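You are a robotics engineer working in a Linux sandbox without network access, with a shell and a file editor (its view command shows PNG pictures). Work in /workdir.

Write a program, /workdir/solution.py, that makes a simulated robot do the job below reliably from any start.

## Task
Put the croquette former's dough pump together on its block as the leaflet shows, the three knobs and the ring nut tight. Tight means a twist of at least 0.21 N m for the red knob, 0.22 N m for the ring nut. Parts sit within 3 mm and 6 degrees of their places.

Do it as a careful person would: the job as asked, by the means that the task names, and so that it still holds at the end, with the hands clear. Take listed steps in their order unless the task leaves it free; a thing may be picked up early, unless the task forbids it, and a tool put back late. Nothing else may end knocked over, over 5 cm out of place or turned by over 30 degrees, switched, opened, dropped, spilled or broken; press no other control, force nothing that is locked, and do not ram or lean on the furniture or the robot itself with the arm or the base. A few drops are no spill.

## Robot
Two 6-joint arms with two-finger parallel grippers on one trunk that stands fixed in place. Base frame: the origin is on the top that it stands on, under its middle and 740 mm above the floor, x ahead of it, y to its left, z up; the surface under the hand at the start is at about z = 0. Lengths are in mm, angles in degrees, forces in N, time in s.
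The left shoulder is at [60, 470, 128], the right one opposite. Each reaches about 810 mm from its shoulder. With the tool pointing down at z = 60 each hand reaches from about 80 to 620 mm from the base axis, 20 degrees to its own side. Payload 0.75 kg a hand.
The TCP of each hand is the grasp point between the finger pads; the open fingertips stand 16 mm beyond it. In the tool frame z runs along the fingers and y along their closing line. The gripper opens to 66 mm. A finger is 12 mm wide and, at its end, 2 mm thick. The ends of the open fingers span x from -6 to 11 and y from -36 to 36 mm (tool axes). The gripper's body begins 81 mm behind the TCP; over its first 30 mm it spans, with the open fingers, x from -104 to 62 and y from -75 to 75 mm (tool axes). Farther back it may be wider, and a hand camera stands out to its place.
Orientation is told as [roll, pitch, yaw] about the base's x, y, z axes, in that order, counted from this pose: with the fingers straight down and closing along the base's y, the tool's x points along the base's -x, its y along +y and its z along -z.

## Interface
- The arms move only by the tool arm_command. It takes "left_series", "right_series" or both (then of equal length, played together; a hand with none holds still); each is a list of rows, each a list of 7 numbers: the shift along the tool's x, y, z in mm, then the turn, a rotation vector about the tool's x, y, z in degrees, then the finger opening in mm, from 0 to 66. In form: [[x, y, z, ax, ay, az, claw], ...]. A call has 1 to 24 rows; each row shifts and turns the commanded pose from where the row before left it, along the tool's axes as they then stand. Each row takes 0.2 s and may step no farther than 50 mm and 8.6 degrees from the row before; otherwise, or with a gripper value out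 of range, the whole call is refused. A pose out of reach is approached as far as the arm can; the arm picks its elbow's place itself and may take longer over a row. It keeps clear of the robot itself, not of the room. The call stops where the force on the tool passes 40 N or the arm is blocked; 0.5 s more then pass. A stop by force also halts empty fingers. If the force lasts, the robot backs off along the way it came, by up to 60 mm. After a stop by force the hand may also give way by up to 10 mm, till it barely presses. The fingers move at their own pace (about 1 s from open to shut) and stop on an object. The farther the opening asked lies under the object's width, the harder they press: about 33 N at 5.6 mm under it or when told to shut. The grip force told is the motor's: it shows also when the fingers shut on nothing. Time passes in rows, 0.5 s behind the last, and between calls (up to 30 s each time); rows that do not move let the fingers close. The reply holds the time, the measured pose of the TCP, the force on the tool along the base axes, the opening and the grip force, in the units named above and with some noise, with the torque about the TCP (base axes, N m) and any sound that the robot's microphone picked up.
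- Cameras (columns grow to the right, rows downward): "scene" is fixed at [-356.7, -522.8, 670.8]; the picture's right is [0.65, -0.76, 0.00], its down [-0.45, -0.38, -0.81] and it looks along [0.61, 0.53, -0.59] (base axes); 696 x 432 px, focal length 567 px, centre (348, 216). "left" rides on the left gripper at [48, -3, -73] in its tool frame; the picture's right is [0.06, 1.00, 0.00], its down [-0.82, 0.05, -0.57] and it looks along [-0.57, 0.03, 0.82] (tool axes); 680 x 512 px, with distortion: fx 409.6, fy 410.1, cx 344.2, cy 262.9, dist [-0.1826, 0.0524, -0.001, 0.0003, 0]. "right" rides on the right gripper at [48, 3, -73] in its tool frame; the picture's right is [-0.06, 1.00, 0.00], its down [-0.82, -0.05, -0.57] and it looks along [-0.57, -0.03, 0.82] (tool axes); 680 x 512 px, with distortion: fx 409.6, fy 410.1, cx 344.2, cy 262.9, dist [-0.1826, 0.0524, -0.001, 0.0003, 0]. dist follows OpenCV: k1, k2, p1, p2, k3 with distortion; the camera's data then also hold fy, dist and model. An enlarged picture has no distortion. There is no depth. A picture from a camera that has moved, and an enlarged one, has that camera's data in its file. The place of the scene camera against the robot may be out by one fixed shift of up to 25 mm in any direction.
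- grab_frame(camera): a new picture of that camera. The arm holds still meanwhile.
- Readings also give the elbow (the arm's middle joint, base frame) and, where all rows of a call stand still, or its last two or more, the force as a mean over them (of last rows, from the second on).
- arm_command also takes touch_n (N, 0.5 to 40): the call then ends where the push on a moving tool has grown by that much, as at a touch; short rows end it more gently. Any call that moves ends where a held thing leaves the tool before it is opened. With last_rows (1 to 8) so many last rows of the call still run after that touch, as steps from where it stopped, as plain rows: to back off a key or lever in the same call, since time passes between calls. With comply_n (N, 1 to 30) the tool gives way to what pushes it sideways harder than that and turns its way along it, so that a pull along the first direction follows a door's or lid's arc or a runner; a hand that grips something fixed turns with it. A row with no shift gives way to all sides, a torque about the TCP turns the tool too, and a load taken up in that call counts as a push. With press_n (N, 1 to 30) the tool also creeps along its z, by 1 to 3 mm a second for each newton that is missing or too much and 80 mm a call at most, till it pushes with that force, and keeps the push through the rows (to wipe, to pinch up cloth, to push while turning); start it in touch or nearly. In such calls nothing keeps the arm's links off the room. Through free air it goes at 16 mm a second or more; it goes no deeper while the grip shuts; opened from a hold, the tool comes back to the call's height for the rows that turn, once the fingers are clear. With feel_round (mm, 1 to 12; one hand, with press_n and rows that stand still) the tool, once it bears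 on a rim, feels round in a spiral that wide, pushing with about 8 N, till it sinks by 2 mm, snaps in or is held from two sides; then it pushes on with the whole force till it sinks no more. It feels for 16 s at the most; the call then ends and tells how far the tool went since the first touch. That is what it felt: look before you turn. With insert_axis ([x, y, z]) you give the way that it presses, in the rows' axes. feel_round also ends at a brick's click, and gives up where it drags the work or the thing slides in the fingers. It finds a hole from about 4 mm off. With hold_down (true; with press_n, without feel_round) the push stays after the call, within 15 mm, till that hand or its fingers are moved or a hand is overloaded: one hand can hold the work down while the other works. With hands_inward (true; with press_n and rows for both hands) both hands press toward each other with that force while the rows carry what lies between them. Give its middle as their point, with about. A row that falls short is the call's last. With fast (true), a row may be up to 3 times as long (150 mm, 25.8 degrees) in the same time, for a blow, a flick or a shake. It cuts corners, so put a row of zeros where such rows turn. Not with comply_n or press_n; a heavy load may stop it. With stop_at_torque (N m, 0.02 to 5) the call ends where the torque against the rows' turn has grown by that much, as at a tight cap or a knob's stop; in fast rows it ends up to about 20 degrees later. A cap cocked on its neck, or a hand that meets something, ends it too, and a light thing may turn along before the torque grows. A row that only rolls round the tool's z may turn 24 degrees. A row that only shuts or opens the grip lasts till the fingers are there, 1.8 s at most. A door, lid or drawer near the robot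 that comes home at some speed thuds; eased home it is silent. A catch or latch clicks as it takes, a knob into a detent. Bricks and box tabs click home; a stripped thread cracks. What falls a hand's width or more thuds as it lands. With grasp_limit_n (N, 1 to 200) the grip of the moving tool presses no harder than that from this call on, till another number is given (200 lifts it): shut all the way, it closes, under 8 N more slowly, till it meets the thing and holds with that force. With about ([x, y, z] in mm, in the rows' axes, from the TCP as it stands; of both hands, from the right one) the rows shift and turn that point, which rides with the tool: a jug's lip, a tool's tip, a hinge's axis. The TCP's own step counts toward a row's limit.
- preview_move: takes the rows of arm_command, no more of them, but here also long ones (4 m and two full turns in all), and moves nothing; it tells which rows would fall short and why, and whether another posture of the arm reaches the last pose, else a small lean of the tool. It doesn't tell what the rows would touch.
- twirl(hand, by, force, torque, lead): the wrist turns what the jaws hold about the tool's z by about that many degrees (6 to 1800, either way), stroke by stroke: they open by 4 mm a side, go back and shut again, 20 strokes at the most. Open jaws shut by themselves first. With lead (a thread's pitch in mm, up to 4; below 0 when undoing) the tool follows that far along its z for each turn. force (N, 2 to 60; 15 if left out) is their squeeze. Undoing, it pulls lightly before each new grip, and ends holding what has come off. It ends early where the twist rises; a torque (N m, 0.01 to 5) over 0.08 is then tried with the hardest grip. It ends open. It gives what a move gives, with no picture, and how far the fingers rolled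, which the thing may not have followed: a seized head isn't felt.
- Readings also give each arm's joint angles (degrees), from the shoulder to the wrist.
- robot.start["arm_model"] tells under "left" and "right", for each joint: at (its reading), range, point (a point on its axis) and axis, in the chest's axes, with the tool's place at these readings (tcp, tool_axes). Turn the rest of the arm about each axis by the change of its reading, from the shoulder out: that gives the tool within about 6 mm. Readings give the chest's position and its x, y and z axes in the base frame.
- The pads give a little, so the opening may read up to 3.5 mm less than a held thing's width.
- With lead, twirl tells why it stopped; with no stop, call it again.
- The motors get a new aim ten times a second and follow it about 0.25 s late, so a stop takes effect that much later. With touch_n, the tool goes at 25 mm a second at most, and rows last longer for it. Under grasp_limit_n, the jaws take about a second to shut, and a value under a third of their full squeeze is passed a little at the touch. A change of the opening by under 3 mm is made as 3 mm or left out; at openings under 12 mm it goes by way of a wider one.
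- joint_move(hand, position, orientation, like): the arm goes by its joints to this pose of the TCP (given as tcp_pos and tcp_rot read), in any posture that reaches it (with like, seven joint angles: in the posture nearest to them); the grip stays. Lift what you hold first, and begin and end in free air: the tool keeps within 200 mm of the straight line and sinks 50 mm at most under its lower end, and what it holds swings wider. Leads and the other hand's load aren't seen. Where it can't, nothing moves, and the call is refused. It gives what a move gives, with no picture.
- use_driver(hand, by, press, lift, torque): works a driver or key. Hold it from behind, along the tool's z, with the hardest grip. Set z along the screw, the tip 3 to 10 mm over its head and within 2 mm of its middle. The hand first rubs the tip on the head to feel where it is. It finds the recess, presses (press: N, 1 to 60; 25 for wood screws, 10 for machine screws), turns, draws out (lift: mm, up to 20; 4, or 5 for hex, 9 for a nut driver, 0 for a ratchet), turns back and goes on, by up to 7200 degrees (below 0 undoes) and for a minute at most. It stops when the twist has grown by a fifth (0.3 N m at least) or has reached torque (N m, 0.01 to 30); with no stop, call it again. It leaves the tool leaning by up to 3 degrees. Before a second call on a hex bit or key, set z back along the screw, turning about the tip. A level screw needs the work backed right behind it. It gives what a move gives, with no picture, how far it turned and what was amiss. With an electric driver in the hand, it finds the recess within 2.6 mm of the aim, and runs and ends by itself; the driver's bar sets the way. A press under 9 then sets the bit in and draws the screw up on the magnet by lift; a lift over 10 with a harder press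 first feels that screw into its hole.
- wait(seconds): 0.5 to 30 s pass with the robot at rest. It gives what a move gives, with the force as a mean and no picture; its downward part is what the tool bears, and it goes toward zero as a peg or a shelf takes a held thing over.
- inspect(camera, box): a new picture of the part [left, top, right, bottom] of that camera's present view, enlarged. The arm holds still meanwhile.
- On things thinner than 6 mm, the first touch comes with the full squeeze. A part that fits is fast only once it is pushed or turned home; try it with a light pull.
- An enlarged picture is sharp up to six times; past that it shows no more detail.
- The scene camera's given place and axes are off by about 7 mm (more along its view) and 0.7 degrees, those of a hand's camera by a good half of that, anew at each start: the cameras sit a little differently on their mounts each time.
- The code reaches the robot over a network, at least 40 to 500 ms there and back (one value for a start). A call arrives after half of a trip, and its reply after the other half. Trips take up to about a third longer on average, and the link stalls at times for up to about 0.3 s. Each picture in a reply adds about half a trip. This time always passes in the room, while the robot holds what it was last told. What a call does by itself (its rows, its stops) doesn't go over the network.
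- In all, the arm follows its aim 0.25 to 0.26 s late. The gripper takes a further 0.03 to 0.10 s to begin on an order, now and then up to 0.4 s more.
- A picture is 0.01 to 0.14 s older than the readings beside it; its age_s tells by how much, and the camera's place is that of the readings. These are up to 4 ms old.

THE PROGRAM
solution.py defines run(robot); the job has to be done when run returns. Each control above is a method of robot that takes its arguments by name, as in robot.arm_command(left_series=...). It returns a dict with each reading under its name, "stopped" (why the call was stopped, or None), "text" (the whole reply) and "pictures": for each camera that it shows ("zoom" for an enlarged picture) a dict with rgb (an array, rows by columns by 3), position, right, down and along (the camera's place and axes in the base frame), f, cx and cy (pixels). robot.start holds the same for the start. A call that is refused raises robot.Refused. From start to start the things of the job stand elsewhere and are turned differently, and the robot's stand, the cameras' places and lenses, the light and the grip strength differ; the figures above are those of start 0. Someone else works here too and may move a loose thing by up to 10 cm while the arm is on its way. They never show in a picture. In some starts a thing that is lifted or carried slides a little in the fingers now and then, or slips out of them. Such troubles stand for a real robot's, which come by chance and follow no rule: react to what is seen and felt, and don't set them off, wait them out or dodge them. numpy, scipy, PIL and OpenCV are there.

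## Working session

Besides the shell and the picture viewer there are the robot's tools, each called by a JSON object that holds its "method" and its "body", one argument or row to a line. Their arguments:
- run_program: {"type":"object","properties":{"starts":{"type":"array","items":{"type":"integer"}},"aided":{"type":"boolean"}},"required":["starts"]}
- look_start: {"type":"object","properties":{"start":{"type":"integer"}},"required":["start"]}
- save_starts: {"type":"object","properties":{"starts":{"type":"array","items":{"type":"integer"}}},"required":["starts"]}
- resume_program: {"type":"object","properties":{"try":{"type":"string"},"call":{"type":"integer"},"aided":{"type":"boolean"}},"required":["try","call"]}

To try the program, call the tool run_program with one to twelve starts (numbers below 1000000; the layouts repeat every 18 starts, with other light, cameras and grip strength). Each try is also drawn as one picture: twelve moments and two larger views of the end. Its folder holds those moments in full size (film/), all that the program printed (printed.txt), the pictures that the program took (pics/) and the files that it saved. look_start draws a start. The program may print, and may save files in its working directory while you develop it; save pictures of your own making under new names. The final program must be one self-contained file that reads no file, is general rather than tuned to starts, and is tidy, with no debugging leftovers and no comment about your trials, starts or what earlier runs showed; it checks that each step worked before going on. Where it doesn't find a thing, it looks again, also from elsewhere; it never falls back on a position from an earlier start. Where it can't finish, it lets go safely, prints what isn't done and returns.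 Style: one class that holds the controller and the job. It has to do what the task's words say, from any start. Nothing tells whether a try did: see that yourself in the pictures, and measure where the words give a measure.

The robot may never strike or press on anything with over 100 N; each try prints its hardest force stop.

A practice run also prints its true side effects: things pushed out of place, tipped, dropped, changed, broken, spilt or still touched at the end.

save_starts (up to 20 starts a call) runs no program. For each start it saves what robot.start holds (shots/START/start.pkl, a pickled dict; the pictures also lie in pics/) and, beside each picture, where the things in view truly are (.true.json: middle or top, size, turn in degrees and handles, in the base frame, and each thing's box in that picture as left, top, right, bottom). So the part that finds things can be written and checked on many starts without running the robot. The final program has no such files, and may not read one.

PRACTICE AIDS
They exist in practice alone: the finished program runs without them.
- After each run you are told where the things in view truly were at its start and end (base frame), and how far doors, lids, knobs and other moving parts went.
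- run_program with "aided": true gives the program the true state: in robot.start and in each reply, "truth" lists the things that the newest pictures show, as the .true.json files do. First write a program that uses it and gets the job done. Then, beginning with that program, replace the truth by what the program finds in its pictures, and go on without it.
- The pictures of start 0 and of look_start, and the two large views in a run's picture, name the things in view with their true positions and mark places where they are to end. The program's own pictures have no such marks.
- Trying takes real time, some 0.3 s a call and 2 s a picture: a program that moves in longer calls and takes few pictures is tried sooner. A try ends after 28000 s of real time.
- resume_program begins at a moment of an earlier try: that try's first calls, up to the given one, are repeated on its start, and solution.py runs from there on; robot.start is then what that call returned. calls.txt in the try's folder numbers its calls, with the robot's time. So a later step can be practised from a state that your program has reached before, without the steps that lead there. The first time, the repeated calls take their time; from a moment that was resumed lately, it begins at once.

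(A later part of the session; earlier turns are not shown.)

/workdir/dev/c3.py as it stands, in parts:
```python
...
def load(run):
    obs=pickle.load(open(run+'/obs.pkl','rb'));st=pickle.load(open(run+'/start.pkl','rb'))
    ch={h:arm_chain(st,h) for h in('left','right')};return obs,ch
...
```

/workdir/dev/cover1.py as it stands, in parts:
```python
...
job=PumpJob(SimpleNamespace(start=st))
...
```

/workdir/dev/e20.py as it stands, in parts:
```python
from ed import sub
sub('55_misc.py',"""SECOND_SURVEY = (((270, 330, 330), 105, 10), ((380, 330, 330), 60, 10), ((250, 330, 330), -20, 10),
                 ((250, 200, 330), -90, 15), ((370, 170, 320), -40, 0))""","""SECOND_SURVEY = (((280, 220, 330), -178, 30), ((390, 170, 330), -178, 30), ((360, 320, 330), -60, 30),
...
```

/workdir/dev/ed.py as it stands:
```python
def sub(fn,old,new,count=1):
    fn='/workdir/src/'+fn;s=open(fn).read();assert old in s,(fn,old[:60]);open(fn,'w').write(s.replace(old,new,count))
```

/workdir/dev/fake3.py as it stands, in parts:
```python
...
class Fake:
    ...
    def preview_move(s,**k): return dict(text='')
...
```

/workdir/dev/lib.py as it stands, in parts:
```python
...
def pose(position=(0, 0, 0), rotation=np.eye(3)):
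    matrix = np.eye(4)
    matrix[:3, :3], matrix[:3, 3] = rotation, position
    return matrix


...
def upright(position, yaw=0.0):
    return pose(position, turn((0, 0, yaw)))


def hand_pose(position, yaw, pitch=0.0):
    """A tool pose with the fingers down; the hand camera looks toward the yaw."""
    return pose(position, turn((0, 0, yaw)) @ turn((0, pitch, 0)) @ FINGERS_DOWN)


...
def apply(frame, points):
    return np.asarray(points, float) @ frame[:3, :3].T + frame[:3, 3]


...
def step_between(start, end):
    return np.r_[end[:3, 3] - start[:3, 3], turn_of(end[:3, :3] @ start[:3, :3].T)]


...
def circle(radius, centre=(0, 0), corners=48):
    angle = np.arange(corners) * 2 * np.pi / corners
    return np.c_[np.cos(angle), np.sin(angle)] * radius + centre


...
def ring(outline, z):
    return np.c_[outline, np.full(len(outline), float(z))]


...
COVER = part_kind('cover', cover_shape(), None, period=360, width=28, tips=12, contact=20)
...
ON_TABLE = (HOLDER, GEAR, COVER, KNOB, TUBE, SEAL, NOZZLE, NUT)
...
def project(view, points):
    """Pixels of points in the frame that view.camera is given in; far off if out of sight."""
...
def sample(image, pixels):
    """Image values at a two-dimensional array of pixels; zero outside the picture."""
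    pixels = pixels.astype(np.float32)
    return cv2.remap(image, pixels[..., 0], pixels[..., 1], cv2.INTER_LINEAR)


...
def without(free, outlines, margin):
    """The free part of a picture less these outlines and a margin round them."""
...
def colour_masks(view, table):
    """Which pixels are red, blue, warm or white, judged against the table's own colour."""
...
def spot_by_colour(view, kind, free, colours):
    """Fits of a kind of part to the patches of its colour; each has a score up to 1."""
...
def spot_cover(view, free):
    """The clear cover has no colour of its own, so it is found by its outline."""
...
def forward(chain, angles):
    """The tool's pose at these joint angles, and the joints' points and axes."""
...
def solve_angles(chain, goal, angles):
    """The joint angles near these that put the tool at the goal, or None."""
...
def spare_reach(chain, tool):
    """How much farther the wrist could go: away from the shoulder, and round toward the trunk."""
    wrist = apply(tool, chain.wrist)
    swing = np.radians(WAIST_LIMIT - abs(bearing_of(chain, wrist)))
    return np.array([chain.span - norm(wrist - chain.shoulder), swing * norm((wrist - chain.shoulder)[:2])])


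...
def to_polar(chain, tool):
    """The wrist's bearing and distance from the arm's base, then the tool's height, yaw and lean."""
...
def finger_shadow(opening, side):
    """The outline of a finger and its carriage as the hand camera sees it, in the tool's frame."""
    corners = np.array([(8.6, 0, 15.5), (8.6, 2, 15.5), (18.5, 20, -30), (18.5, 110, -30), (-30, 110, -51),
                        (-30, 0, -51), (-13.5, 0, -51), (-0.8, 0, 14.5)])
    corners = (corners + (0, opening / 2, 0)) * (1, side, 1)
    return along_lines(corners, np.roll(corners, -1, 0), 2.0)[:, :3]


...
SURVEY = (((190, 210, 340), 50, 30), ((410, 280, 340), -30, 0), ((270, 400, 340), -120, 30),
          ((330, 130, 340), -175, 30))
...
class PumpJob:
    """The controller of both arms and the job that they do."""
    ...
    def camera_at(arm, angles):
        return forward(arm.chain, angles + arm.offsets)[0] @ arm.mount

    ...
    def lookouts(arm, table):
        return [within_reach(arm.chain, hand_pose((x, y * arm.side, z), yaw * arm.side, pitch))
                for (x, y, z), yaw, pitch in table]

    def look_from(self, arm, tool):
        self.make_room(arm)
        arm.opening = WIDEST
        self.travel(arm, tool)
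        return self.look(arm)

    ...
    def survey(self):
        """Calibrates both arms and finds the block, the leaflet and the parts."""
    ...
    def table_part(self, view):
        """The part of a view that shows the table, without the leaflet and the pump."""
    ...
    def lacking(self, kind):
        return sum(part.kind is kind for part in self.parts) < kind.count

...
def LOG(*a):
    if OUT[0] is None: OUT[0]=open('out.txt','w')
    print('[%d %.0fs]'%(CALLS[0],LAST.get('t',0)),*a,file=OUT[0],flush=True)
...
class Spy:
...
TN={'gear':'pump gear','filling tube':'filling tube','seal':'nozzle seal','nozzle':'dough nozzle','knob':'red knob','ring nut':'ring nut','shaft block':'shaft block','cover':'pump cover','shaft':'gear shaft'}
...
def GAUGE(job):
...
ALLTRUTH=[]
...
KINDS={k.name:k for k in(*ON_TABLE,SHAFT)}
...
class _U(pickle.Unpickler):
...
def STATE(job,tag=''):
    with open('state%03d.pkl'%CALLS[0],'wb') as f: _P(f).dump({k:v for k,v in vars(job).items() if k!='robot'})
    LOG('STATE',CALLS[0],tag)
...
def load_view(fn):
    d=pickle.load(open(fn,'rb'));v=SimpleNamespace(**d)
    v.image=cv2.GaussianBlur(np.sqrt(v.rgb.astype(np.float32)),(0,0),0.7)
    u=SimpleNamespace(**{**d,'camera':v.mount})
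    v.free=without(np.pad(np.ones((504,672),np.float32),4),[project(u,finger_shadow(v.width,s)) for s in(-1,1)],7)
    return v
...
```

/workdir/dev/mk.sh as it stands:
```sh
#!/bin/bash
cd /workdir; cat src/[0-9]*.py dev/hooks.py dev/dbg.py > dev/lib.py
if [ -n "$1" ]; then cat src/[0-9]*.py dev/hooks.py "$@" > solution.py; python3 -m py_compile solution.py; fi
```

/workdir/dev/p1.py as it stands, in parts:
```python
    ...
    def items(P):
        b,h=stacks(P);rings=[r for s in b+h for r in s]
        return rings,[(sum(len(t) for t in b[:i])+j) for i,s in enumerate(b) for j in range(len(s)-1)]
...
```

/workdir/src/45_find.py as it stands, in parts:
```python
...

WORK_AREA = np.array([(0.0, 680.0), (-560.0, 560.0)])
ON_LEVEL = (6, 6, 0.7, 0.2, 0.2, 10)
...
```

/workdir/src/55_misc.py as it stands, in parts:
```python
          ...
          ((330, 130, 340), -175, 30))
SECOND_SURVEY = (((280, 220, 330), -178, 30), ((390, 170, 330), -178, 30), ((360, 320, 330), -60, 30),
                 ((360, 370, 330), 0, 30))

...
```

```bash
cd /workdir/dev; cat x_waist.py; cat > cover2.py <<'E'
from cover1 import *
xs=np.arange(-60,660,30);ys=np.arange(510,-1,-30)
G=np.array([(x,y) for y in ys for x in xs],float);ok=(norm(G-(60,470),axis=1)>125)&(norm(G,axis=1)>80)&(G[:,0]<620)
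arm=job.arms[0];v=load_view('/workdir/runs/016_start2/v012.pkl')
u=SimpleNamespace(**{**vars(v),'camera':arm.mount});v.free=without(np.pad(np.ones((504,672),np.float32),4),[project(u,finger_shadow(66,s)) for s in(-1,1)],7)
box=np.r_[ring(circle(25,corners=6),0),ring(circle(15,corners=6),40)]
def see(e):
    v.camera=job.lookouts(arm,[e])[0]@arm.mount
    def f(g):
        c=v.camera[:2,3];d=g-c;t=np.clip(-(d@c)/(d*d).sum(1),0,1);post=norm(c+d*t[:,None],axis=1)>60
        return (sample(v.free,project(v,np.c_[g,np.zeros(len(g))][:,None]+box))>.99).all(1)&(norm(d,axis=1)<330)&post
    return f(G)*1.+f(G*(1,-1))
C=[]
for x in range(160,481,40):
  for y in range(170,471,50):
    for yaw in range(-180,180,20):
      for p in(0,15,30):
        t=hand_pose((x,y,320),yaw,p)
        if abs(to_polar(arm.chain,t)[3])<140 and spare_reach(arm.chain,t).min()>15 and to_polar(arm.chain,t)[1]>190:
            a=solve_angles(arm.chain,t,[40,0,70,0,100,to_polar(arm.chain,t)[3]])
            if a is not None and a[4]<119: C.append(((x,y,320),yaw,p))
S=np.array([see(e) for e in C]);base=sum(see(e) for e in SURVEY)
ch=[]
val=lambda n:((1-0.3**(base*.7+n))*ok).sum(-1)
for k in range(4): ch.append(int(val(S[ch].sum(0)+S).argmax()))
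for it in range(3):
    for k in range(4): o=ch[:k]+ch[k+1:];ch[k]=int(val(S[o].sum(0)+S).argmax())
print([(C[i],round(to_polar(arm.chain,hand_pose(*C[i]))[3])) for i in ch])
for y,r,b in zip(ys,(S[ch].sum(0)).reshape(len(ys),-1).astype(int),base.reshape(len(ys),-1).astype(int)): print('%3d'%y,*r,'   ',*b)
E
python3 cover2.py
```

```text
import re
def run(robot):
    job=PumpJob(Spy(robot));job.robot.r=robot
    for arm in job.arms:
      for r in (150,200,250,300,340,380,420,460,500,540,580):
        out=[]
        for z,yaw,lean in((20,0,(0,0)),(100,0,(0,0)),(20,90,(0,0)),(20,-90,(0,0)),(20,0,(0,-25)),(20,0,(-20*arm.side,0)),(20,0,(20*arm.side,0))):
            bs=np.r_[45,np.arange(68,112.1,2)]
            aims=[forward(arm.chain,arm.command)[0]]+[from_polar(arm.chain,np.r_[-b*arm.side,r,z+30,yaw,lean]) for b in bs]
            rows=[[*map(float,step_between(np.eye(4),inv(a)@b)),30.] for a,b in zip(aims,aims[1:])]
            try: t=robot.preview_move(**{arm.name+'_series':rows})['text']
            except robot.Refused as e: out.append('ref');continue
            m=re.search(r'fall short: row (\d+)',t)
            out.append('%4s%s'%(int(bs[int(m[1])-1]) if m else 'ok','b' if 'body' in t else ' '))
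        LOG(arm.name,r,*out)
[(((480, 270, 320), 120, 30), 137), (((440, 220, 320), -180, 30), -138), (((200, 220, 320), -180, 15), -109), (((160, 270, 320), 20, 30), 61)]
510 1 1 1 0 0 0 0 0 1 1 1 1 1 1 0 1 1 1 1 2 1 1 1 0     0 0 0 0 0 0 0 0 1 1 2 1 1 1 1 1 1 1 1 2 1 1 1 0
480 1 1 1 0 0 0 0 0 1 1 2 2 2 2 2 1 1 1 1 2 1 1 1 1     0 0 0 0 0 0 0 0 1 2 2 2 2 1 1 1 1 1 2 2 2 2 1 1
450 1 1 1 0 0 0 0 0 1 2 2 3 3 2 2 1 1 1 1 2 1 1 1 1     0 0 0 0 0 0 0 0 1 2 2 2 2 2 2 2 2 1 2 2 2 2 1 1
420 1 1 1 0 0 0 0 0 1 3 3 3 2 2 2 1 1 1 1 2 2 1 1 0     0 0 0 0 0 0 0 1 2 2 2 2 2 2 3 2 2 2 3 2 2 2 1 0
390 1 1 1 0 0 0 0 1 3 4 3 3 2 2 2 2 1 1 1 1 2 1 1 0     0 0 0 0 0 0 1 2 2 2 2 2 2 2 2 3 1 2 3 2 2 2 0 0
360 2 2 2 1 1 0 1 1 2 4 4 4 3 2 2 2 1 1 1 1 2 1 1 0     0 0 0 0 0 1 1 2 2 2 2 2 2 2 2 2 2 3 2 3 2 1 0 0
330 2 2 2 2 2 1 1 1 2 3 4 4 3 3 3 3 2 1 1 1 2 1 1 0     1 0 0 0 1 1 2 2 2 2 2 2 2 2 2 2 3 3 3 2 2 2 0 0
300 2 2 2 2 2 2 2 2 3 3 3 3 3 3 3 3 3 2 2 2 2 1 1 0     1 0 0 1 1 1 2 2 2 2 2 2 2 2 2 1 3 3 3 2 1 2 1 1
270 1 2 2 2 2 2 2 2 3 3 3 3 2 3 3 3 3 3 2 2 2 2 1 1     1 1 1 1 2 2 3 3 2 2 2 2 2 2 2 2 3 3 2 2 1 1 1 1
240 1 2 2 2 2 2 2 2 3 3 3 3 3 2 3 3 3 3 2 2 2 2 2 2     1 1 2 3 3 3 3 3 3 3 3 3 2 2 1 3 3 2 2 2 1 1 1 1
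210 1 1 2 2 2 2 2 2 3 3 3 3 3 2 2 2 3 3 3 2 2 2 2 2     1 1 1 2 3 3 3 3 3 3 3 3 3 3 3 2 2 2 2 2 1 1 1 1
180 1 1 2 2 2 2 2 2 2 2 2 2 2 1 1 1 2 2 2 2 2 2 2 2     1 1 1 1 2 3 3 3 3 3 3 3 3 2 2 2 3 2 2 2 1 1 1 1
150 1 1 1 2 2 2 2 1 2 2 2 2 2 1 1 1 2 2 2 2 2 2 2 2     1 1 1 1 2 2 2 3 3 3 3 2 2 3 2 2 3 3 3 2 1 1 1 1
120 1 1 1 2 2 2 2 1 2 2 2 2 2 1 1 1 2 2 2 2 2 2 2 1     0 1 1 1 2 2 2 2 2 3 3 2 3 3 2 2 3 2 3 3 2 1 1 1
 90 1 1 1 2 2 1 1 0 2 3 2 2 3 2 2 1 1 1 1 2 3 1 1 1     0 0 0 1 2 2 3 2 2 2 2 3 4 4 2 2 1 2 2 2 3 2 1 0
 60 1 1 0 0 1 1 2 2 2 3 4 4 4 2 1 1 1 1 1 2 2 2 2 1     0 0 0 0 2 3 3 3 3 3 3 3 3 3 3 2 1 2 2 2 3 2 0 0
 30 0 0 0 0 1 2 2 2 4 4 3 3 3 2 2 2 1 1 0 1 2 2 2 2     0 0 0 0 1 2 3 3 4 4 4 4 3 3 3 3 1 2 2 2 2 1 0 0
  0 0 0 0 0 0 2 2 2 2 2 2 2 4 2 2 2 2 0 0 0 2 2 2 2     0 0 0 0 0 2 2 4 4 4 4 4 6 4 2 0 2 2 2 2 2 0 0 0
```

View /workdir/shots/13/pics/000_scene.png

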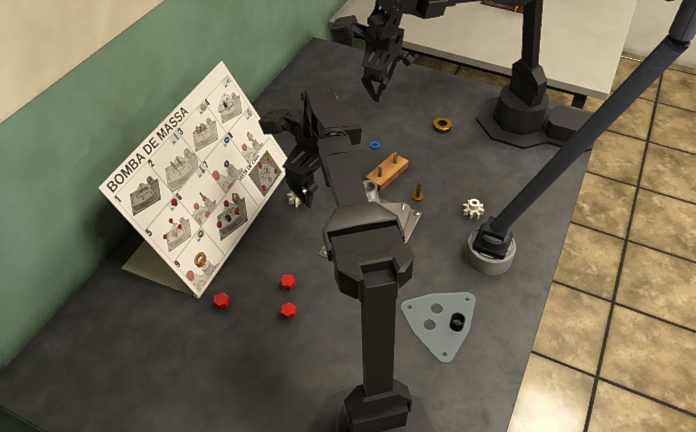

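```bash
cd /workdir/dev; python3 - <<'E'
from ed import sub
sub('55_misc.py','''SECOND_SURVEY = (((280, 220, 330), -178, 30), ((390, 170, 330), -178, 30), ((360, 320, 330), -60, 30),
                 ((360, 370, 330), 0, 30))''','''SECOND_SURVEY = (((200, 220, 320), -178, 15), ((440, 220, 320), -178, 30), ((160, 270, 320), 20, 30),
                 ((480, 270, 320), 120, 30))''')
sub('45_find.py','np.array([(0.0, 680.0)','np.array([(-70.0, 680.0)')
E
cat > x_survey.py <<'E'
def run(robot):
    job=PumpJob(Spy(robot))
    try:
        job.survey()
        for arm in job.arms:
            for t in job.lookouts(arm,SECOND_SURVEY): job.look_from(arm,t)
        GAUGE(job);STATE(job)
        pickle.dump(ALLTRUTH,open('truth.pkl','wb'))
        arm=job.arms[1]
        for p in ((75,27,60),(-6,-132,60),(51,-197,60),(20,-250,60)):
            for yaw in (90,0):
                a=forward(arm.chain,arm.command)[0];b=hand_pose(p,yaw)
                t=robot.preview_move(right_series=[[*map(float,step_between(np.eye(4),inv(a)@b)),30.]])['text']
                LOG('PREVIEW',p,yaw,t.replace('\n',' | ')[:700])
    except Exception: LOG(traceback.format_exc());print('CRASH',traceback.format_exc()[-400:])
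    print([k.name for k in ON_TABLE if job.lacking(k)])
E
bash mk.sh dev/x_survey.py
```

```text
(no output)
```

{"method": "run_program", "body": {
  "starts": [3,13,20,24,26,27,28,29,30,32,33,34],
  "aided": true
}}

```text
start 3: the program ran to its end; ended at 198 s after 85 calls; force stops 0; side effects: none; picture: runs/019_start3/film.png
truly, at the start (base frame, mm): gear shaft middle [371.0, -106.0, 28.0], turned -77.0 degrees; pump gear middle [201.0, -206.0, 16.0], turned 174.0 degrees; gear shaft middle [385.0, -164.0, 28.0], turned -77.0 degrees; pump gear middle [478.0, -245.0, 16.0], turned -65.0 degrees; pump cover middle [218.0, 335.0, 17.0], turned 75.0 degrees; filling tube middle [407.0, 267.0, 24.0], turned -59.0 degrees; nozzle seal middle [457.0, -62.0, 3.0], turned 130.0 degrees; dough nozzle middle [389.0, -297.0, 18.0], turned 94.0 degrees; red knob middle [451.0, 91.0, 12.0], turned 78.0 degrees; red knob middle [432.0, 157.0, 12.0], turned -60.0 degrees; red knob middle [394.0, 59.0, 12.0], turned 124.0 degrees; ring nut middle [79.0, -320.0, 8.0], turned 12.0 degrees; shaft block middle [378.0, -135.0, 10.0], turned -77.0 degrees; leaflet middle [613.0, 34.0, 133.0], turned -88.0 degrees
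truly, at the end (base frame, mm): gear shaft middle [371.0, -106.0, 28.0], turned -77.0 degrees; pump gear middle [201.0, -206.0, 16.0], turned 174.0 degrees; gear shaft middle [385.0, -164.0, 28.0], turned -77.0 degrees; pump gear middle [478.0, -245.0, 16.0], turned -65.0 degrees; pump cover middle [218.0, 335.0, 17.0], turned 75.0 degrees; filling tube middle [407.0, 267.0, 24.0], turned -59.0 degrees; nozzle seal middle [457.0, -62.0, 3.0], turned 130.0 degrees; dough nozzle middle [389.0, -297.0, 18.0], turned 94.0 degrees; red knob middle [451.0, 91.0, 12.0], turned 78.0 degrees; red knob middle [432.0, 157.0, 12.0], turned -60.0 degrees; red knob middle [394.0, 59.0, 12.0], turned 124.0 degrees; ring nut middle [79.0, -320.0, 8.0], turned 12.0 degrees; shaft block middle [378.0, -135.0, 10.0], turned -77.0 degrees; leaflet middle [613.0, 34.0, 133.0], turned -88.0 degrees
[]

start 13: the program ran to its end; ended at 161 s after 68 calls; force stops 0; side effects: none; picture: runs/019_start13/film.png
truly, at the start (base frame, mm): gear shaft middle [303.0, -108.0, 28.0], turned -105.0 degrees; pump gear middle [70.0, -109.0, 16.0], turned -42.0 degrees; gear shaft middle [287.0, -166.0, 28.0], turned -105.0 degrees; pump gear middle [450.0, 30.0, 16.0], turned -70.0 degrees; pump cover middle [51.0, 197.0, 17.0], turned -90.0 degrees; filling tube middle [200.0, -96.0, 24.0], turned -122.0 degrees; nozzle seal middle [363.0, -218.0, 3.0], turned 72.0 degrees; dough nozzle middle [409.0, -142.0, 18.0], turned 17.0 degrees; red knob middle [316.0, 314.0, 12.0], turned -97.0 degrees; red knob middle [448.0, 351.0, 12.0], turned -43.0 degrees; red knob middle [351.0, 254.0, 12.0], turned -130.0 degrees; ring nut middle [233.0, -359.0, 8.0], turned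 -135.0 degrees; shaft block middle [295.0, -137.0, 10.0], turned -105.0 degrees; leaflet middle [605.0, 153.0, 133.0], turned -87.0 degrees
truly, at the end (base frame, mm): gear shaft middle [303.0, -108.0, 28.0], turned -105.0 degrees; pump gear middle [70.0, -109.0, 16.0], turned -42.0 degrees; gear shaft middle [287.0, -166.0, 28.0], turned -105.0 degrees; pump gear middle [450.0, 30.0, 16.0], turned -70.0 degrees; pump cover middle [51.0, 197.0, 17.0], turned -90.0 degrees; filling tube middle [200.0, -96.0, 24.0], turned -122.0 degrees; nozzle seal middle [363.0, -218.0, 3.0], turned 72.0 degrees; dough nozzle middle [409.0, -142.0, 18.0], turned 17.0 degrees; red knob middle [316.0, 314.0, 12.0], turned -97.0 degrees; red knob middle [448.0, 351.0, 12.0], turned -43.0 degrees; red knob middle [351.0, 254.0, 12.0], turned -130.0 degrees; ring nut middle [233.0, -359.0, 8.0], turned -135.0 degrees; shaft block middle [295.0, -137.0, 10.0], turned -105.0 degrees; leaflet middle [605.0, 153.0, 133.0], turned -87.0 degrees
[]

start 20: the program ran to its end; ended at 139 s after 68 calls; force stops 0; side effects: none; picture: runs/019_start20/film.png
truly, at the start (base frame, mm): gear shaft middle [219.0, -200.0, 28.0], turned -122.0 degrees; pump gear middle [471.0, 59.0, 16.0], turned 14.0 degrees; gear shaft middle [187.0, -250.0, 28.0], turned -122.0 degrees; pump gear middle [407.0, -184.0, 16.0], turned -32.0 degrees; pump cover middle [130.0, 169.0, 17.0], turned 94.0 degrees; filling tube middle [497.0, -393.0, 24.0], turned -72.0 degrees; nozzle seal middle [206.0, -435.0, 3.0], turned -151.0 degrees; dough nozzle middle [554.0, -181.0, 18.0], turned -71.0 degrees; red knob middle [483.0, -140.0, 12.0], turned 47.0 degrees; red knob middle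 [360.0, 454.0, 12.0], turned -28.0 degrees; red knob middle [291.0, 157.0, 12.0], turned 122.0 degrees; ring nut middle [415.0, -299.0, 8.0], turned 68.0 degrees; shaft block middle [203.0, -225.0, 10.0], turned -122.0 degrees; leaflet middle [658.0, 89.0, 133.0], turned -88.0 degrees
truly, at the end (base frame, mm): gear shaft middle [219.0, -200.0, 28.0], turned -122.0 degrees; pump gear middle [471.0, 59.0, 16.0], turned 14.0 degrees; gear shaft middle [187.0, -250.0, 28.0], turned -122.0 degrees; pump gear middle [407.0, -184.0, 16.0], turned -32.0 degrees; pump cover middle [130.0, 169.0, 17.0], turned 94.0 degrees; filling tube middle [497.0, -393.0, 24.0], turned -72.0 degrees; nozzle seal middle [206.0, -435.0, 3.0], turned -151.0 degrees; dough nozzle middle [554.0, -181.0, 18.0], turned -71.0 degrees; red knob middle [483.0, -140.0, 12.0], turned 47.0 degrees; red knob middle [360.0, 454.0, 12.0], turned -28.0 degrees; red knob middle [291.0, 157.0, 12.0], turned 122.0 degrees; ring nut middle [415.0, -299.0, 8.0], turned 68.0 degrees; shaft block middle [203.0, -225.0, 10.0], turned -122.0 degrees
[]

start 24: the program ran to its end; ended at 139 s after 68 calls; force stops 0; side effects: none; picture: runs/019_start24/film.png
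truly, at the start (base frame, mm): gear shaft middle [292.0, -230.0, 28.0], turned -72.0 degrees; pump gear middle [436.0, -229.0, 16.0], turned 180.0 degrees; gear shaft middle [311.0, -287.0, 28.0], turned -72.0 degrees; pump gear middle [91.0, -155.0, 16.0], turned -134.0 degrees; pump cover middle [147.0, 279.0, 17.0], turned -55.0 degrees; filling tube middle [485.0, 0.0, 24.0], turned -130.0 degrees; nozzle seal middle [99.0, -278.0, 3.0], turned 18.0 degrees; dough nozzle middle [390.0, -154.0, 18.0], turned -90.0 degrees; red knob middle [346.0, 186.0, 12.0], turned -17.0 degrees; red knob middle [486.0, 347.0, 12.0], turned -76.0 degrees; red knob middle [501.0, 124.0, 12.0], turned -14.0 degrees; ring nut middle [207.0, -395.0, 8.0], turned -81.0 degrees; shaft block middle [302.0, -258.0, 10.0], turned -72.0 degrees; leaflet middle [654.0, 3.0, 133.0], turned -92.0 degrees
truly, at the end (base frame, mm): gear shaft middle [292.0, -230.0, 28.0], turned -72.0 degrees; pump gear middle [436.0, -229.0, 16.0], turned 180.0 degrees; gear shaft middle [311.0, -287.0, 28.0], turned -72.0 degrees; pump gear middle [91.0, -155.0, 16.0], turned -134.0 degrees; pump cover middle [147.0, 279.0, 17.0], turned -55.0 degrees; filling tube middle [485.0, 0.0, 24.0], turned -130.0 degrees; nozzle seal middle [99.0, -278.0, 3.0], turned 18.0 degrees; dough nozzle middle [390.0, -154.0, 18.0], turned -90.0 degrees; red knob middle [346.0, 186.0, 12.0], turned -17.0 degrees; red knob middle [486.0, 347.0, 12.0], turned -76.0 degrees; red knob middle [501.0, 124.0, 12.0], turned -14.0 degrees; ring nut middle [207.0, -395.0, 8.0], turned -81.0 degrees; shaft block middle [302.0, -258.0, 10.0], turned -72.0 degrees; leaflet middle [654.0, 3.0, 133.0], turned -92.0 degrees
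[]

start 26: the program ran to its end; ended at 138 s after 68 calls; force stops 0; side effects: none; picture: runs/019_start26/film.png
truly, at the start (base frame, mm): gear shaft middle [315.0, -227.0, 28.0], turned -80.0 degrees; pump gear middle [210.0, -472.0, 16.0], turned 20.0 degrees; gear shaft middle [325.0, -287.0, 28.0], turned -80.0 degrees; pump gear middle [167.0, -110.0, 16.0], turned -172.0 degrees; pump cover middle [236.0, 303.0, 17.0], turned -76.0 degrees; filling tube middle [472.0, -231.0, 24.0], turned -23.0 degrees; nozzle seal middle [150.0, -298.0, 3.0], turned -94.0 degrees; dough nozzle middle [401.0, 110.0, 18.0], turned -119.0 degrees; red knob middle [292.0, 463.0, 12.0], turned 6.0 degrees; red knob middle [409.0, -123.0, 12.0], turned 58.0 degrees; red knob middle [247.0, 145.0, 12.0], turned 122.0 degrees; ring nut middle [385.0, -456.0, 8.0], turned 91.0 degrees; shaft block middle [320.0, -257.0, 10.0], turned -80.0 degrees
truly, at the end (base frame, mm): gear shaft middle [315.0, -227.0, 28.0], turned -80.0 degrees; pump gear middle [210.0, -472.0, 16.0], turned 20.0 degrees; gear shaft middle [325.0, -287.0, 28.0], turned -80.0 degrees; pump gear middle [167.0, -110.0, 16.0], turned -172.0 degrees; pump cover middle [236.0, 303.0, 17.0], turned -76.0 degrees; filling tube middle [472.0, -231.0, 24.0], turned -23.0 degrees; nozzle seal middle [150.0, -298.0, 3.0], turned -94.0 degrees; dough nozzle middle [401.0, 110.0, 18.0], turned -119.0 degrees; red knob middle [292.0, 463.0, 12.0], turned 6.0 degrees; red knob middle [409.0, -123.0, 12.0], turned 58.0 degrees; red knob middle [247.0, 145.0, 12.0], turned 122.0 degrees; ring nut middle [385.0, -456.0, 8.0], turned 91.0 degrees; shaft block middle [320.0, -257.0, 10.0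], turned -80.0 degrees; leaflet middle [618.0, 97.0, 133.0], turned -73.0 degrees
[]

start 27: the program ran to its end; ended at 149 s after 68 calls; force stops 0; side effects: none; picture: runs/019_start27/film.png
truly, at the start (base frame, mm): gear shaft middle [371.0, -130.0, 28.0], turned -104.0 degrees; pump gear middle [453.0, 86.0, 16.0], turned 126.0 degrees; gear shaft middle [356.0, -188.0, 28.0], turned -104.0 degrees; pump gear middle [456.0, -276.0, 16.0], turned -73.0 degrees; pump cover middle [126.0, 256.0, 17.0], turned -156.0 degrees; filling tube middle [473.0, 154.0, 24.0], turned 46.0 degrees; nozzle seal middle [410.0, -52.0, 3.0], turned -47.0 degrees; dough nozzle middle [200.0, -146.0, 18.0], turned 149.0 degrees; red knob middle [366.0, 296.0, 12.0], turned -179.0 degrees; red knob middle [459.0, 313.0, 12.0], turned 56.0 degrees; red knob middle [363.0, 393.0, 12.0], turned 82.0 degrees; ring nut middle [223.0, -267.0, 8.0], turned 83.0 degrees; shaft block middle [363.0, -159.0, 10.0], turned -104.0 degrees; leaflet middle [664.0, 117.0, 133.0], turned -92.0 degrees
truly, at the end (base frame, mm): gear shaft middle [371.0, -130.0, 28.0], turned -104.0 degrees; pump gear middle [453.0, 86.0, 16.0], turned 126.0 degrees; gear shaft middle [356.0, -188.0, 28.0], turned -104.0 degrees; pump gear middle [456.0, -276.0, 16.0], turned -73.0 degrees; pump cover middle [126.0, 256.0, 17.0], turned -156.0 degrees; filling tube middle [473.0, 154.0, 24.0], turned 46.0 degrees; nozzle seal middle [410.0, -52.0, 3.0], turned -47.0 degrees; dough nozzle middle [200.0, -146.0, 18.0], turned 149.0 degrees; red knob middle [366.0, 296.0, 12.0], turned -179.0 degrees; red knob middle [459.0, 313.0, 12.0], turned 56.0 degrees; red knob middle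 [363.0, 393.0, 12.0], turned 82.0 degrees; ring nut middle [223.0, -267.0, 8.0], turned 83.0 degrees; shaft block middle [363.0, -159.0, 10.0], turned -104.0 degrees
[]

start 28: the program ran to its end; ended at 143 s after 68 calls; force stops 0; side effects: none; picture: runs/019_start28/film.png
truly, at the start (base frame, mm): gear shaft middle [356.0, -232.0, 28.0], turned -96.0 degrees; pump gear middle [218.0, -179.0, 16.0], turned -89.0 degrees; gear shaft middle [350.0, -291.0, 28.0], turned -96.0 degrees; pump gear middle [131.0, -233.0, 16.0], turned -118.0 degrees; pump cover middle [71.0, 198.0, 17.0], turned -147.0 degrees; filling tube middle [327.0, -165.0, 24.0], turned 49.0 degrees; nozzle seal middle [433.0, -14.0, 3.0], turned 61.0 degrees; dough nozzle middle [451.0, -266.0, 18.0], turned 71.0 degrees; red knob middle [166.0, 32.0, 12.0], turned 129.0 degrees; red knob middle [393.0, 255.0, 12.0], turned 93.0 degrees; red knob middle [381.0, 179.0, 12.0], turned 2.0 degrees; ring nut middle [174.0, -96.0, 8.0], turned 64.0 degrees; shaft block middle [353.0, -262.0, 10.0], turned -96.0 degrees; leaflet middle [651.0, 17.0, 133.0], turned -94.0 degrees
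truly, at the end (base frame, mm): gear shaft middle [356.0, -232.0, 28.0], turned -96.0 degrees; pump gear middle [218.0, -179.0, 16.0], turned -89.0 degrees; gear shaft middle [350.0, -291.0, 28.0], turned -96.0 degrees; pump gear middle [131.0, -233.0, 16.0], turned -118.0 degrees; pump cover middle [71.0, 198.0, 17.0], turned -147.0 degrees; filling tube middle [327.0, -165.0, 24.0], turned 49.0 degrees; nozzle seal middle [433.0, -14.0, 3.0], turned 61.0 degrees; dough nozzle middle [451.0, -266.0, 18.0], turned 71.0 degrees; red knob middle [166.0, 32.0, 12.0], turned 129.0 degrees; red knob middle [393.0, 255.0, 12.0], turned 93.0 degrees; red knob middle [381.0, 179.0, 12.0], turned 2.0 degrees; ring nut middle [174.0, -96.0, 8.0], turned 64.0 degrees; shaft block middle [353.0, -262.0, 10.0], turned -96.0 degrees; leaflet middle [651.0, 17.0, 133.0], turned -94.0 degrees
[]

start 29: the program ran to its end; ended at 138 s after 68 calls; force stops 0; side effects: none; picture: runs/019_start29/film.png
truly, at the start (base frame, mm): gear shaft middle [310.0, -136.0, 28.0], turned -95.0 degrees; pump gear middle [215.0, -232.0, 16.0], turned 40.0 degrees; gear shaft middle [305.0, -196.0, 28.0], turned -95.0 degrees; pump gear middle [387.0, -157.0, 16.0], turned 17.0 degrees; pump cover middle [247.0, 411.0, 17.0], turned 107.0 degrees; filling tube middle [104.0, -4.0, 24.0], turned -9.0 degrees; nozzle seal middle [382.0, 20.0, 3.0], turned -139.0 degrees; dough nozzle middle [255.0, -62.0, 18.0], turned -107.0 degrees; red knob middle [445.0, 120.0, 12.0], turned 7.0 degrees; red knob middle [282.0, 245.0, 12.0], turned -170.0 degrees; red knob middle [117.0, 243.0, 12.0], turned 112.0 degrees; shaft block middle [307.0, -166.0, 10.0], turned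 -95.0 degrees; leaflet middle [593.0, 69.0, 133.0], turned -85.0 degrees
truly, at the end (base frame, mm): gear shaft middle [310.0, -136.0, 28.0], turned -95.0 degrees; pump gear middle [215.0, -232.0, 16.0], turned 40.0 degrees; gear shaft middle [305.0, -196.0, 28.0], turned -95.0 degrees; pump gear middle [387.0, -157.0, 16.0], turned 17.0 degrees; pump cover middle [247.0, 411.0, 17.0], turned 107.0 degrees; filling tube middle [104.0, -4.0, 24.0], turned -9.0 degrees; nozzle seal middle [382.0, 20.0, 3.0], turned -139.0 degrees; dough nozzle middle [255.0, -62.0, 18.0], turned -107.0 degrees; red knob middle [445.0, 120.0, 12.0], turned 7.0 degrees; red knob middle [282.0, 245.0, 12.0], turned -170.0 degrees; red knob middle [117.0, 243.0, 12.0], turned 112.0 degrees; ring nut middle [229.0, -328.0, 8.0], turned 132.0 degrees; shaft block middle [307.0, -166.0, 10.0], turned -95.0 degrees; leaflet middle [593.0, 69.0, 133.0], turned -85.0 degrees
[]

start 30: the program ran to its end; ended at 140 s after 68 calls; force stops 0; side effects: none; picture: runs/019_start30/film.png
truly, at the start (base frame, mm): gear shaft middle [221.0, -76.0, 28.0], turned -81.0 degrees; pump gear middle [157.0, 104.0, 16.0], turned -120.0 degrees; gear shaft middle [230.0, -135.0, 28.0], turned -81.0 degrees; pump gear middle [43.0, -242.0, 16.0], turned -6.0 degrees; pump cover middle [265.0, 395.0, 17.0], turned -95.0 degrees; filling tube middle [275.0, -323.0, 24.0], turned 4.0 degrees; nozzle seal middle [430.0, -186.0, 3.0], turned 73.0 degrees; dough nozzle middle [512.0, 12.0, 18.0], turned 136.0 degrees; red knob middle [418.0, 351.0, 12.0], turned 103.0 degrees; red knob middle [423.0, 292.0, 12.0], turned -171.0 degrees; red knob middle [503.0, 171.0, 12.0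], turned -136.0 degrees; ring nut middle [252.0, -240.0, 8.0], turned 90.0 degrees; shaft block middle [225.0, -105.0, 10.0], turned -81.0 degrees; leaflet middle [673.0, 163.0, 133.0], turned -91.0 degrees
truly, at the end (base frame, mm): gear shaft middle [221.0, -76.0, 28.0], turned -81.0 degrees; pump gear middle [157.0, 104.0, 16.0], turned -120.0 degrees; gear shaft middle [230.0, -135.0, 28.0], turned -81.0 degrees; pump gear middle [43.0, -242.0, 16.0], turned -6.0 degrees; pump cover middle [265.0, 395.0, 17.0], turned -95.0 degrees; filling tube middle [275.0, -323.0, 24.0], turned 4.0 degrees; nozzle seal middle [430.0, -186.0, 3.0], turned 73.0 degrees; dough nozzle middle [512.0, 12.0, 18.0], turned 136.0 degrees; red knob middle [418.0, 351.0, 12.0], turned 103.0 degrees; red knob middle [423.0, 292.0, 12.0], turned -171.0 degrees; red knob middle [503.0, 171.0, 12.0], turned -136.0 degrees; ring nut middle [252.0, -240.0, 8.0], turned 90.0 degrees; shaft block middle [225.0, -105.0, 10.0], turned -81.0 degrees
[]

start 32: the program ran to its end; ended at 135 s after 68 calls; force stops 0; side effects: none; picture: runs/019_start32/film.png
truly, at the start (base frame, mm): pump gear middle [183.0, -344.0, 16.0], turned 179.0 degrees; pump gear middle [400.0, -57.0, 16.0], turned 145.0 degrees; pump cover middle [138.0, 218.0, 17.0], turned 109.0 degrees; filling tube middle [438.0, -178.0, 24.0], turned 154.0 degrees; nozzle seal middle [459.0, -318.0, 3.0], turned 39.0 degrees; dough nozzle middle [425.0, -403.0, 18.0], turned 71.0 degrees; red knob middle [431.0, 84.0, 12.0], turned -30.0 degrees; red knob middle [298.0, -204.0, 12.0], turned -75.0 degrees; red knob middle [289.0, 104.0, 12.0], turned -159.0 degrees; ring nut middle [256.0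, -443.0, 8.0], turned 48.0 degrees; shaft block middle [260.0, -306.0, 10.0], turned -88.0 degrees
truly, at the end (base frame, mm): gear shaft middle [259.0, -276.0, 28.0], turned -88.0 degrees; pump gear middle [183.0, -344.0, 16.0], turned 179.0 degrees; gear shaft middle [261.0, -336.0, 28.0], turned -88.0 degrees; pump gear middle [400.0, -57.0, 16.0], turned 145.0 degrees; pump cover middle [138.0, 218.0, 17.0], turned 109.0 degrees; filling tube middle [438.0, -178.0, 24.0], turned 154.0 degrees; nozzle seal middle [459.0, -318.0, 3.0], turned 39.0 degrees; dough nozzle middle [425.0, -403.0, 18.0], turned 71.0 degrees; red knob middle [431.0, 84.0, 12.0], turned -30.0 degrees; red knob middle [298.0, -204.0, 12.0], turned -75.0 degrees; red knob middle [289.0, 104.0, 12.0], turned -159.0 degrees; ring nut middle [256.0, -443.0, 8.0], turned 48.0 degrees; leaflet middle [600.0, -148.0, 133.0], turned -87.0 degrees; shaft block middle [260.0, -306.0, 10.0], turned -88.0 degrees
[]

start 33: the program ran to its end; ended at 157 s after 68 calls; force stops 0; side effects: none; picture: runs/019_start33/film.png
truly, at the start (base frame, mm): gear shaft middle [340.0, -181.0, 28.0], turned -88.0 degrees; pump gear middle [223.0, -147.0, 16.0], turned 180.0 degrees; gear shaft middle [341.0, -241.0, 28.0], turned -88.0 degrees; pump gear middle [481.0, -363.0, 16.0], turned 38.0 degrees; pump cover middle [250.0, 335.0, 17.0], turned -48.0 degrees; filling tube middle [337.0, -362.0, 24.0], turned 136.0 degrees; nozzle seal middle [452.0, -138.0, 3.0], turned -134.0 degrees; dough nozzle middle [476.0, -11.0, 18.0], turned -116.0 degrees; red knob middle [433.0, 205.0, 12.0], turned 13.0 degrees; red knob middle [266.0, 154.0, 12.0], turned 109.0 degrees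; red knob middle [339.0, 191.0, 12.0], turned -177.0 degrees; ring nut middle [453.0, -216.0, 8.0], turned -135.0 degrees; shaft block middle [341.0, -211.0, 10.0], turned -88.0 degrees; leaflet middle [668.0, 11.0, 133.0], turned -89.0 degrees
truly, at the end (base frame, mm): pump gear middle [223.0, -147.0, 16.0], turned 180.0 degrees; gear shaft middle [341.0, -241.0, 28.0], turned -88.0 degrees; pump gear middle [481.0, -363.0, 16.0], turned 38.0 degrees; pump cover middle [250.0, 335.0, 17.0], turned -48.0 degrees; filling tube middle [337.0, -362.0, 24.0], turned 136.0 degrees; nozzle seal middle [452.0, -138.0, 3.0], turned -134.0 degrees; dough nozzle middle [476.0, -11.0, 18.0], turned -116.0 degrees; red knob middle [433.0, 205.0, 12.0], turned 13.0 degrees; red knob middle [266.0, 154.0, 12.0], turned 109.0 degrees; red knob middle [339.0, 191.0, 12.0], turned -177.0 degrees; ring nut middle [453.0, -216.0, 8.0], turned -135.0 degrees; shaft block middle [341.0, -211.0, 10.0], turned -88.0 degrees; leaflet middle [668.0, 11.0, 133.0], turned -89.0 degrees
[]

start 34: the program ran to its end; ended at 149 s after 68 calls; force stops 0; side effects: none; picture: runs/019_start34/film.png
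truly, at the start (base frame, mm): gear shaft middle [464.0, -70.0, 28.0], turned -110.0 degrees; pump gear middle [450.0, -345.0, 16.0], turned 139.0 degrees; gear shaft middle [444.0, -126.0, 28.0], turned -110.0 degrees; pump gear middle [328.0, -303.0, 16.0], turned 68.0 degrees; pump cover middle [214.0, 289.0, 17.0], turned -27.0 degrees; filling tube middle [274.0, 135.0, 24.0], turned 149.0 degrees; nozzle seal middle [417.0, 39.0, 3.0], turned -13.0 degrees; dough nozzle middle [249.0, -167.0, 18.0], turned -85.0 degrees; red knob middle [123.0, 36.0, 12.0], turned 71.0 degrees; red knob middle [367.0, 396.0, 12.0], turned -77.0 degrees; red knob middle [505.0, 82.0, 12.0], turned 102.0 degrees; ring nut middle [198.0, -261.0, 8.0], turned -166.0 degrees; shaft block middle [454.0, -98.0, 10.0], turned -110.0 degrees; leaflet middle [656.0, -3.0, 133.0], turned -88.0 degrees
truly, at the end (base frame, mm): gear shaft middle [464.0, -70.0, 28.0], turned -110.0 degrees; pump gear middle [450.0, -345.0, 16.0], turned 139.0 degrees; gear shaft middle [444.0, -126.0, 28.0], turned -110.0 degrees; pump gear middle [328.0, -303.0, 16.0], turned 68.0 degrees; pump cover middle [214.0, 289.0, 17.0], turned -27.0 degrees; filling tube middle [274.0, 135.0, 24.0], turned 149.0 degrees; nozzle seal middle [417.0, 39.0, 3.0], turned -13.0 degrees; dough nozzle middle [249.0, -167.0, 18.0], turned -85.0 degrees; red knob middle [123.0, 36.0, 12.0], turned 71.0 degrees; red knob middle [367.0, 396.0, 12.0], turned -77.0 degrees; red knob middle [505.0, 82.0, 12.0], turned 102.0 degrees; ring nut middle [198.0, -261.0, 8.0], turned -166.0 degrees; shaft block middle [454.0, -98.0, 10.0], turned -110.0 degrees; leaflet middle [656.0, -3.0, 133.0], turned -88.0 degrees
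[]
```

```bash
cd /workdir; grep PREVIEW runs/019_start13/out.txt | cut -c1-500; grep -h "gauge" runs/019_*/out.txt | cut -c1-170 | awk 'NR%2==0'
```

```text
[60 158s] PREVIEW (75, 27, 60) 90 right hand would fall short: row 1 (row 1: joint 6 at its end (1 is at the shoulder); short by 480.0 mm and 123.0 degrees; no clear posture reaches the last pose from here)
[60 158s] PREVIEW (75, 27, 60) 0 right hand would fall short: row 1 (row 1: the arm would meet the robot's body; short by 104.0 mm and 23.0 degrees; no clear posture reaches the last pose from here)
[60 158s] PREVIEW (-6, -132, 60) 90 right hand would fall short: row 1 (row 1: joint 6 at its end (1 is at the shoulder); short by 471.0 mm and 122.0 degrees; no clear posture reaches the last pose from here)
[60 158s] PREVIEW (-6, -132, 60) 0 right hand would fall short: row 1 (row 1: the arm would meet the robot's body; short by 141.0 mm and 31.0 degrees; no clear posture reaches the last pose from here)
[60 158s] PREVIEW (51, -197, 60) 90 right hand would fall short: row 1 (row 1: joint 6 at its end (1 is at the shoulder); short by 413.0 mm and 120.0 degrees; no clear posture reaches the last pose from here; it does with the tool turned by [0.0, 30.0, 0.0] degrees about the base axes)
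[60 158s] PREVIEW (51, -197, 60) 0 right hand would fall short: row 1 (row 1: the arm would meet the robot's body; short by 70.0 mm and 17.0 degrees; no clear posture reaches the last pose from here; it does with the tool turned by [0.0, 30.0, 0.0] degrees about the base axes)
[60 158s] PREVIEW (20, -250, 60) 90 right hand would fall short: row 1 (row 1: joint 6 at its end (1 is at the shoulder); short by 427.0 mm and 119.0 degrees; no clear posture reaches the last pose from here; it does with the tool turned by [0.0, 30.0, 0.0] degrees about the base axes)
[60 158s] PREVIEW (20, -250, 60) 0 right hand would fall short: row 1 (row 1: the arm would meet the robot's body; short by 89.0 mm and 22.0 degrees; no clear posture reaches the last pose from here; it does with the tool turned by [0.0, 30.0, 0.0] degrees about the base axes)
[60 158s] gauge [-2.61  0.37] -0.8459510215370852 res [1.35 0.8  1.2  0.61 1.55 0.4  1.69 1.13 0.64 0.76 1.06 0.57 1.38] true block [255.58  50.08] -0.02406469359698172
[60 138s] gauge [-6.81 -0.72] 0.325486133940211 res [0.64 0.11 0.44 0.37 0.97 0.37 0.85 0.39 0.28 1.19 0.67 0.74 0.59] true block [306.88   0.11] 0.06317598577106487
[60 138s] gauge [1.88 2.43] 0.45447929547831456 res [0.85 1.23 1.01 0.67 0.12 1.14 1.65 0.31 0.54 0.38 1.16 0.44 0.94] true block [306.29   0.06] 0.05210827946927837
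[60 137s] gauge [-1.53  1.5 ] 0.4219317188258524 res [0.3  0.52 0.5  0.42 0.44 0.95 1.55 0.56 1.65 0.67 0.38 0.17 1.25] true block [307.51  -0.06] -0.00012022284530101133
[60 147s] gauge [-5.85 -0.68] -0.5561123670404808 res [1.55 1.38 1.38 1.13 0.83 1.24 1.71 1.14 0.65 2.42 1.27 1.41 1.38] true block [305.49 101.01] 0.009205236573655223
[60 142s] gauge [3.67 2.29] -0.45737833113107706 res [0.35 0.61 0.49 0.51 0.49 0.67 0.75 0.92 0.26 0.85 0.43 0.28 0.39] true block [306.91  -0.19] 0.018084727001456063
[60 138s] gauge [ 0.09 -2.18] 0.5236924961101659 res [1.88 1.64 0.56 0.4  0.72 0.97 1.45 0.36 1.2  0.81 0.86 1.61 1.82] true block [257.26 100.42] 0.25824180821685905
[77 196s] gauge [-2.82 -1.39] -0.17325732930007814 res [0.3  0.4  0.87 0.28 1.11 1.03 0.24 1.13 0.77 1.67 2.1  0.64 1.06] true block [257.15  49.92] 0.11857497279161565
[60 140s] gauge [ 5.54 -1.94] 0.11066824555179258 res [0.87 1.09 0.51 0.43 0.51 0.81 0.75 0.33 0.99 0.93 0.55 0.53 1.07] true block [306.35 100.05] 0.0001965427740611917
[60 135s] gauge [-0.02  3.33] -0.49291514443111034 res [0.24 0.9  1.89 0.68 0.59 0.54 0.65 0.88 1.16 0.27 1.06 1.1  1.82] true block [257.07 -49.51] 0.13919667113075337
[60 154s] gauge [0.64 0.74] 0.08290365552184491 res [1.92 0.71 1.43 0.83 1.3  0.86 2.31 0.42 2.78 0.26 1.36 1.28 0.57] true block [305.82   0.05] 0.002324963174920912
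[60 147s] gauge [ 6.62 -0.61] 0.20564245469460077 res [0.73 0.43 0.43 0.7  0.51 0.89 0.65 0.59 1.42 0.65 0.9  0.56 0.77] true block [306.37   0.21] 0.03878659135374604
```

```bash
cd /workdir/dev; cat > ds.py <<'E'
from lib import *
import lib
def load_job(run,which=-1):
    fn=sorted(glob.glob(run+'/state*.pkl'))[which]
    job=PumpJob.__new__(PumpJob);vars(job).update(lib._U(open(fn,'rb')).load());return job
def load_survey(run):
    job=load_job(run);V=[]
    for f in sorted(glob.glob(run+'/v*.pkl')):
        v=load_view(f);v.arm=job.arms[v.hand=='right'];v.camera=job.camera_at(v.arm,v.angles);v.n=int(f[-7:-4]);V.append(v)
    T={}
    for ts in pickle.load(open(run+'/truth.pkl','rb')):
        for t in ts: T[t['name'],*t['centre']]=t
    inv_={v:KINDS[k] for k,v in TN.items()};P=[]
    for t in T.values():
        if t['name'] not in inv_ or t['name']=='gear shaft': continue
        k=inv_[t['name']]
        P.append((k,inv(job.gauge)@upright((*t['centre'][:2],0),t['yaw']+90*(k is COVER))@pose((-44.5*(k is COVER),0,0))))
    return job,V,P
def lookout_views(V): return [v for v in V if v.tool[2,3]>300 and v.n not in (5,6,7,8,9,14,15,16,17,18)]
E
cat > sp2.py <<'E'
from ds import *
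from collections import defaultdict
lib.LOG=lambda *a:None
def one(run):
    job,V,P=load_survey(run);R=[];t0=time.time()
    for v in lookout_views(V):
        free=job.table_part(v);colours=colour_masks(v,free)
        for kind in ON_TABLE:
            if kind is COVER and len(sys.argv)<2: continue
            fits=list(spot_cover(v,free) if kind is COVER else spot_by_colour(v,kind,free,colours));used=set()
            for k,F in P:
                if k is not kind: continue
                px=project(v,apply(F,k.shape.corners));vis=(sample(free,px[None])[0]>.5).mean()
                m=[i for i,f in enumerate(fits) if norm(f.frame[:2,3]-F[:2,3])<7];used|=set(m)
                if vis>.98: R.append((run,v.n,kind.name,1,max([fits[i].score for i in m]+[0]),*F[:2,3],norm(F[:3,3]-v.camera[:3,3])))
            for i,f in enumerate(fits):
                if i not in used: R.append((run,v.n,kind.name,0,f.score,*f.frame[:2,3],min(norm(f.frame[:2,3]-F[:2,3]) for k,F in P)))
    return R,time.time()-t0
if __name__=='__main__':
    from multiprocessing import Pool
    cv2.setNumThreads(1)
    O=Pool(2).map(one,sorted(glob.glob('/workdir/runs/019_*')));R=[r for o,_ in O for r in o];pickle.dump(R,open('/tmp/sp2.pkl','wb'));print('cpu',[round(t) for _,t in O])
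    for kind in ON_TABLE:
        a=np.array([r[4] for r in R if r[2]==kind.name and r[3]]);b=np.sort([r[4] for r in R if r[2]==kind.name and not r[3]])[::-1]
        if len(a): print('%-13s'%kind.name,len(a),'true pct',np.percentile(a,[0,2,5,10,25,50]),'<.38: %d'%(a<.38).sum(),' false',len(b),b[:8])
E
OMP_NUM_THREADS=1 python3 sp2.py
```

```text
cpu [5, 4, 4, 4, 4, 4, 5, 5, 4, 4, 4, 4]
shaft block   41 true pct [0.   0.   0.   0.   0.73 0.88] <.38: 6  false 21 [0.75 0.74 0.63 0.62 0.62 0.54 0.53 0.48]
gear          106 true pct [0.   0.   0.06 0.27 0.36 0.61] <.38: 30  false 82 [0.36 0.35 0.32 0.31 0.3  0.29 0.29 0.28]
knob          183 true pct [0.   0.   0.34 0.58 0.73 0.77] <.38: 10  false 3 [0.32 0.29 0.28]
filling tube  59 true pct [0.44 0.53 0.57 0.62 0.67 0.73] <.38: 0  false 18 [0.36 0.33 0.27 0.26 0.25 0.25 0.23 0.23]
seal          65 true pct [0.71 0.74 0.75 0.78 0.83 0.86] <.38: 0  false 0 []
nozzle        50 true pct [0.56 0.57 0.61 0.68 0.72 0.76] <.38: 0  false 169 [0.44 0.42 0.41 0.41 0.38 0.37 0.37 0.37]
ring nut      64 true pct [0.   0.   0.   0.74 0.8  0.85] <.38: 5  false 32 [0.33 0.31 0.3  0.27 0.27 0.27 0.26 0.26]
```

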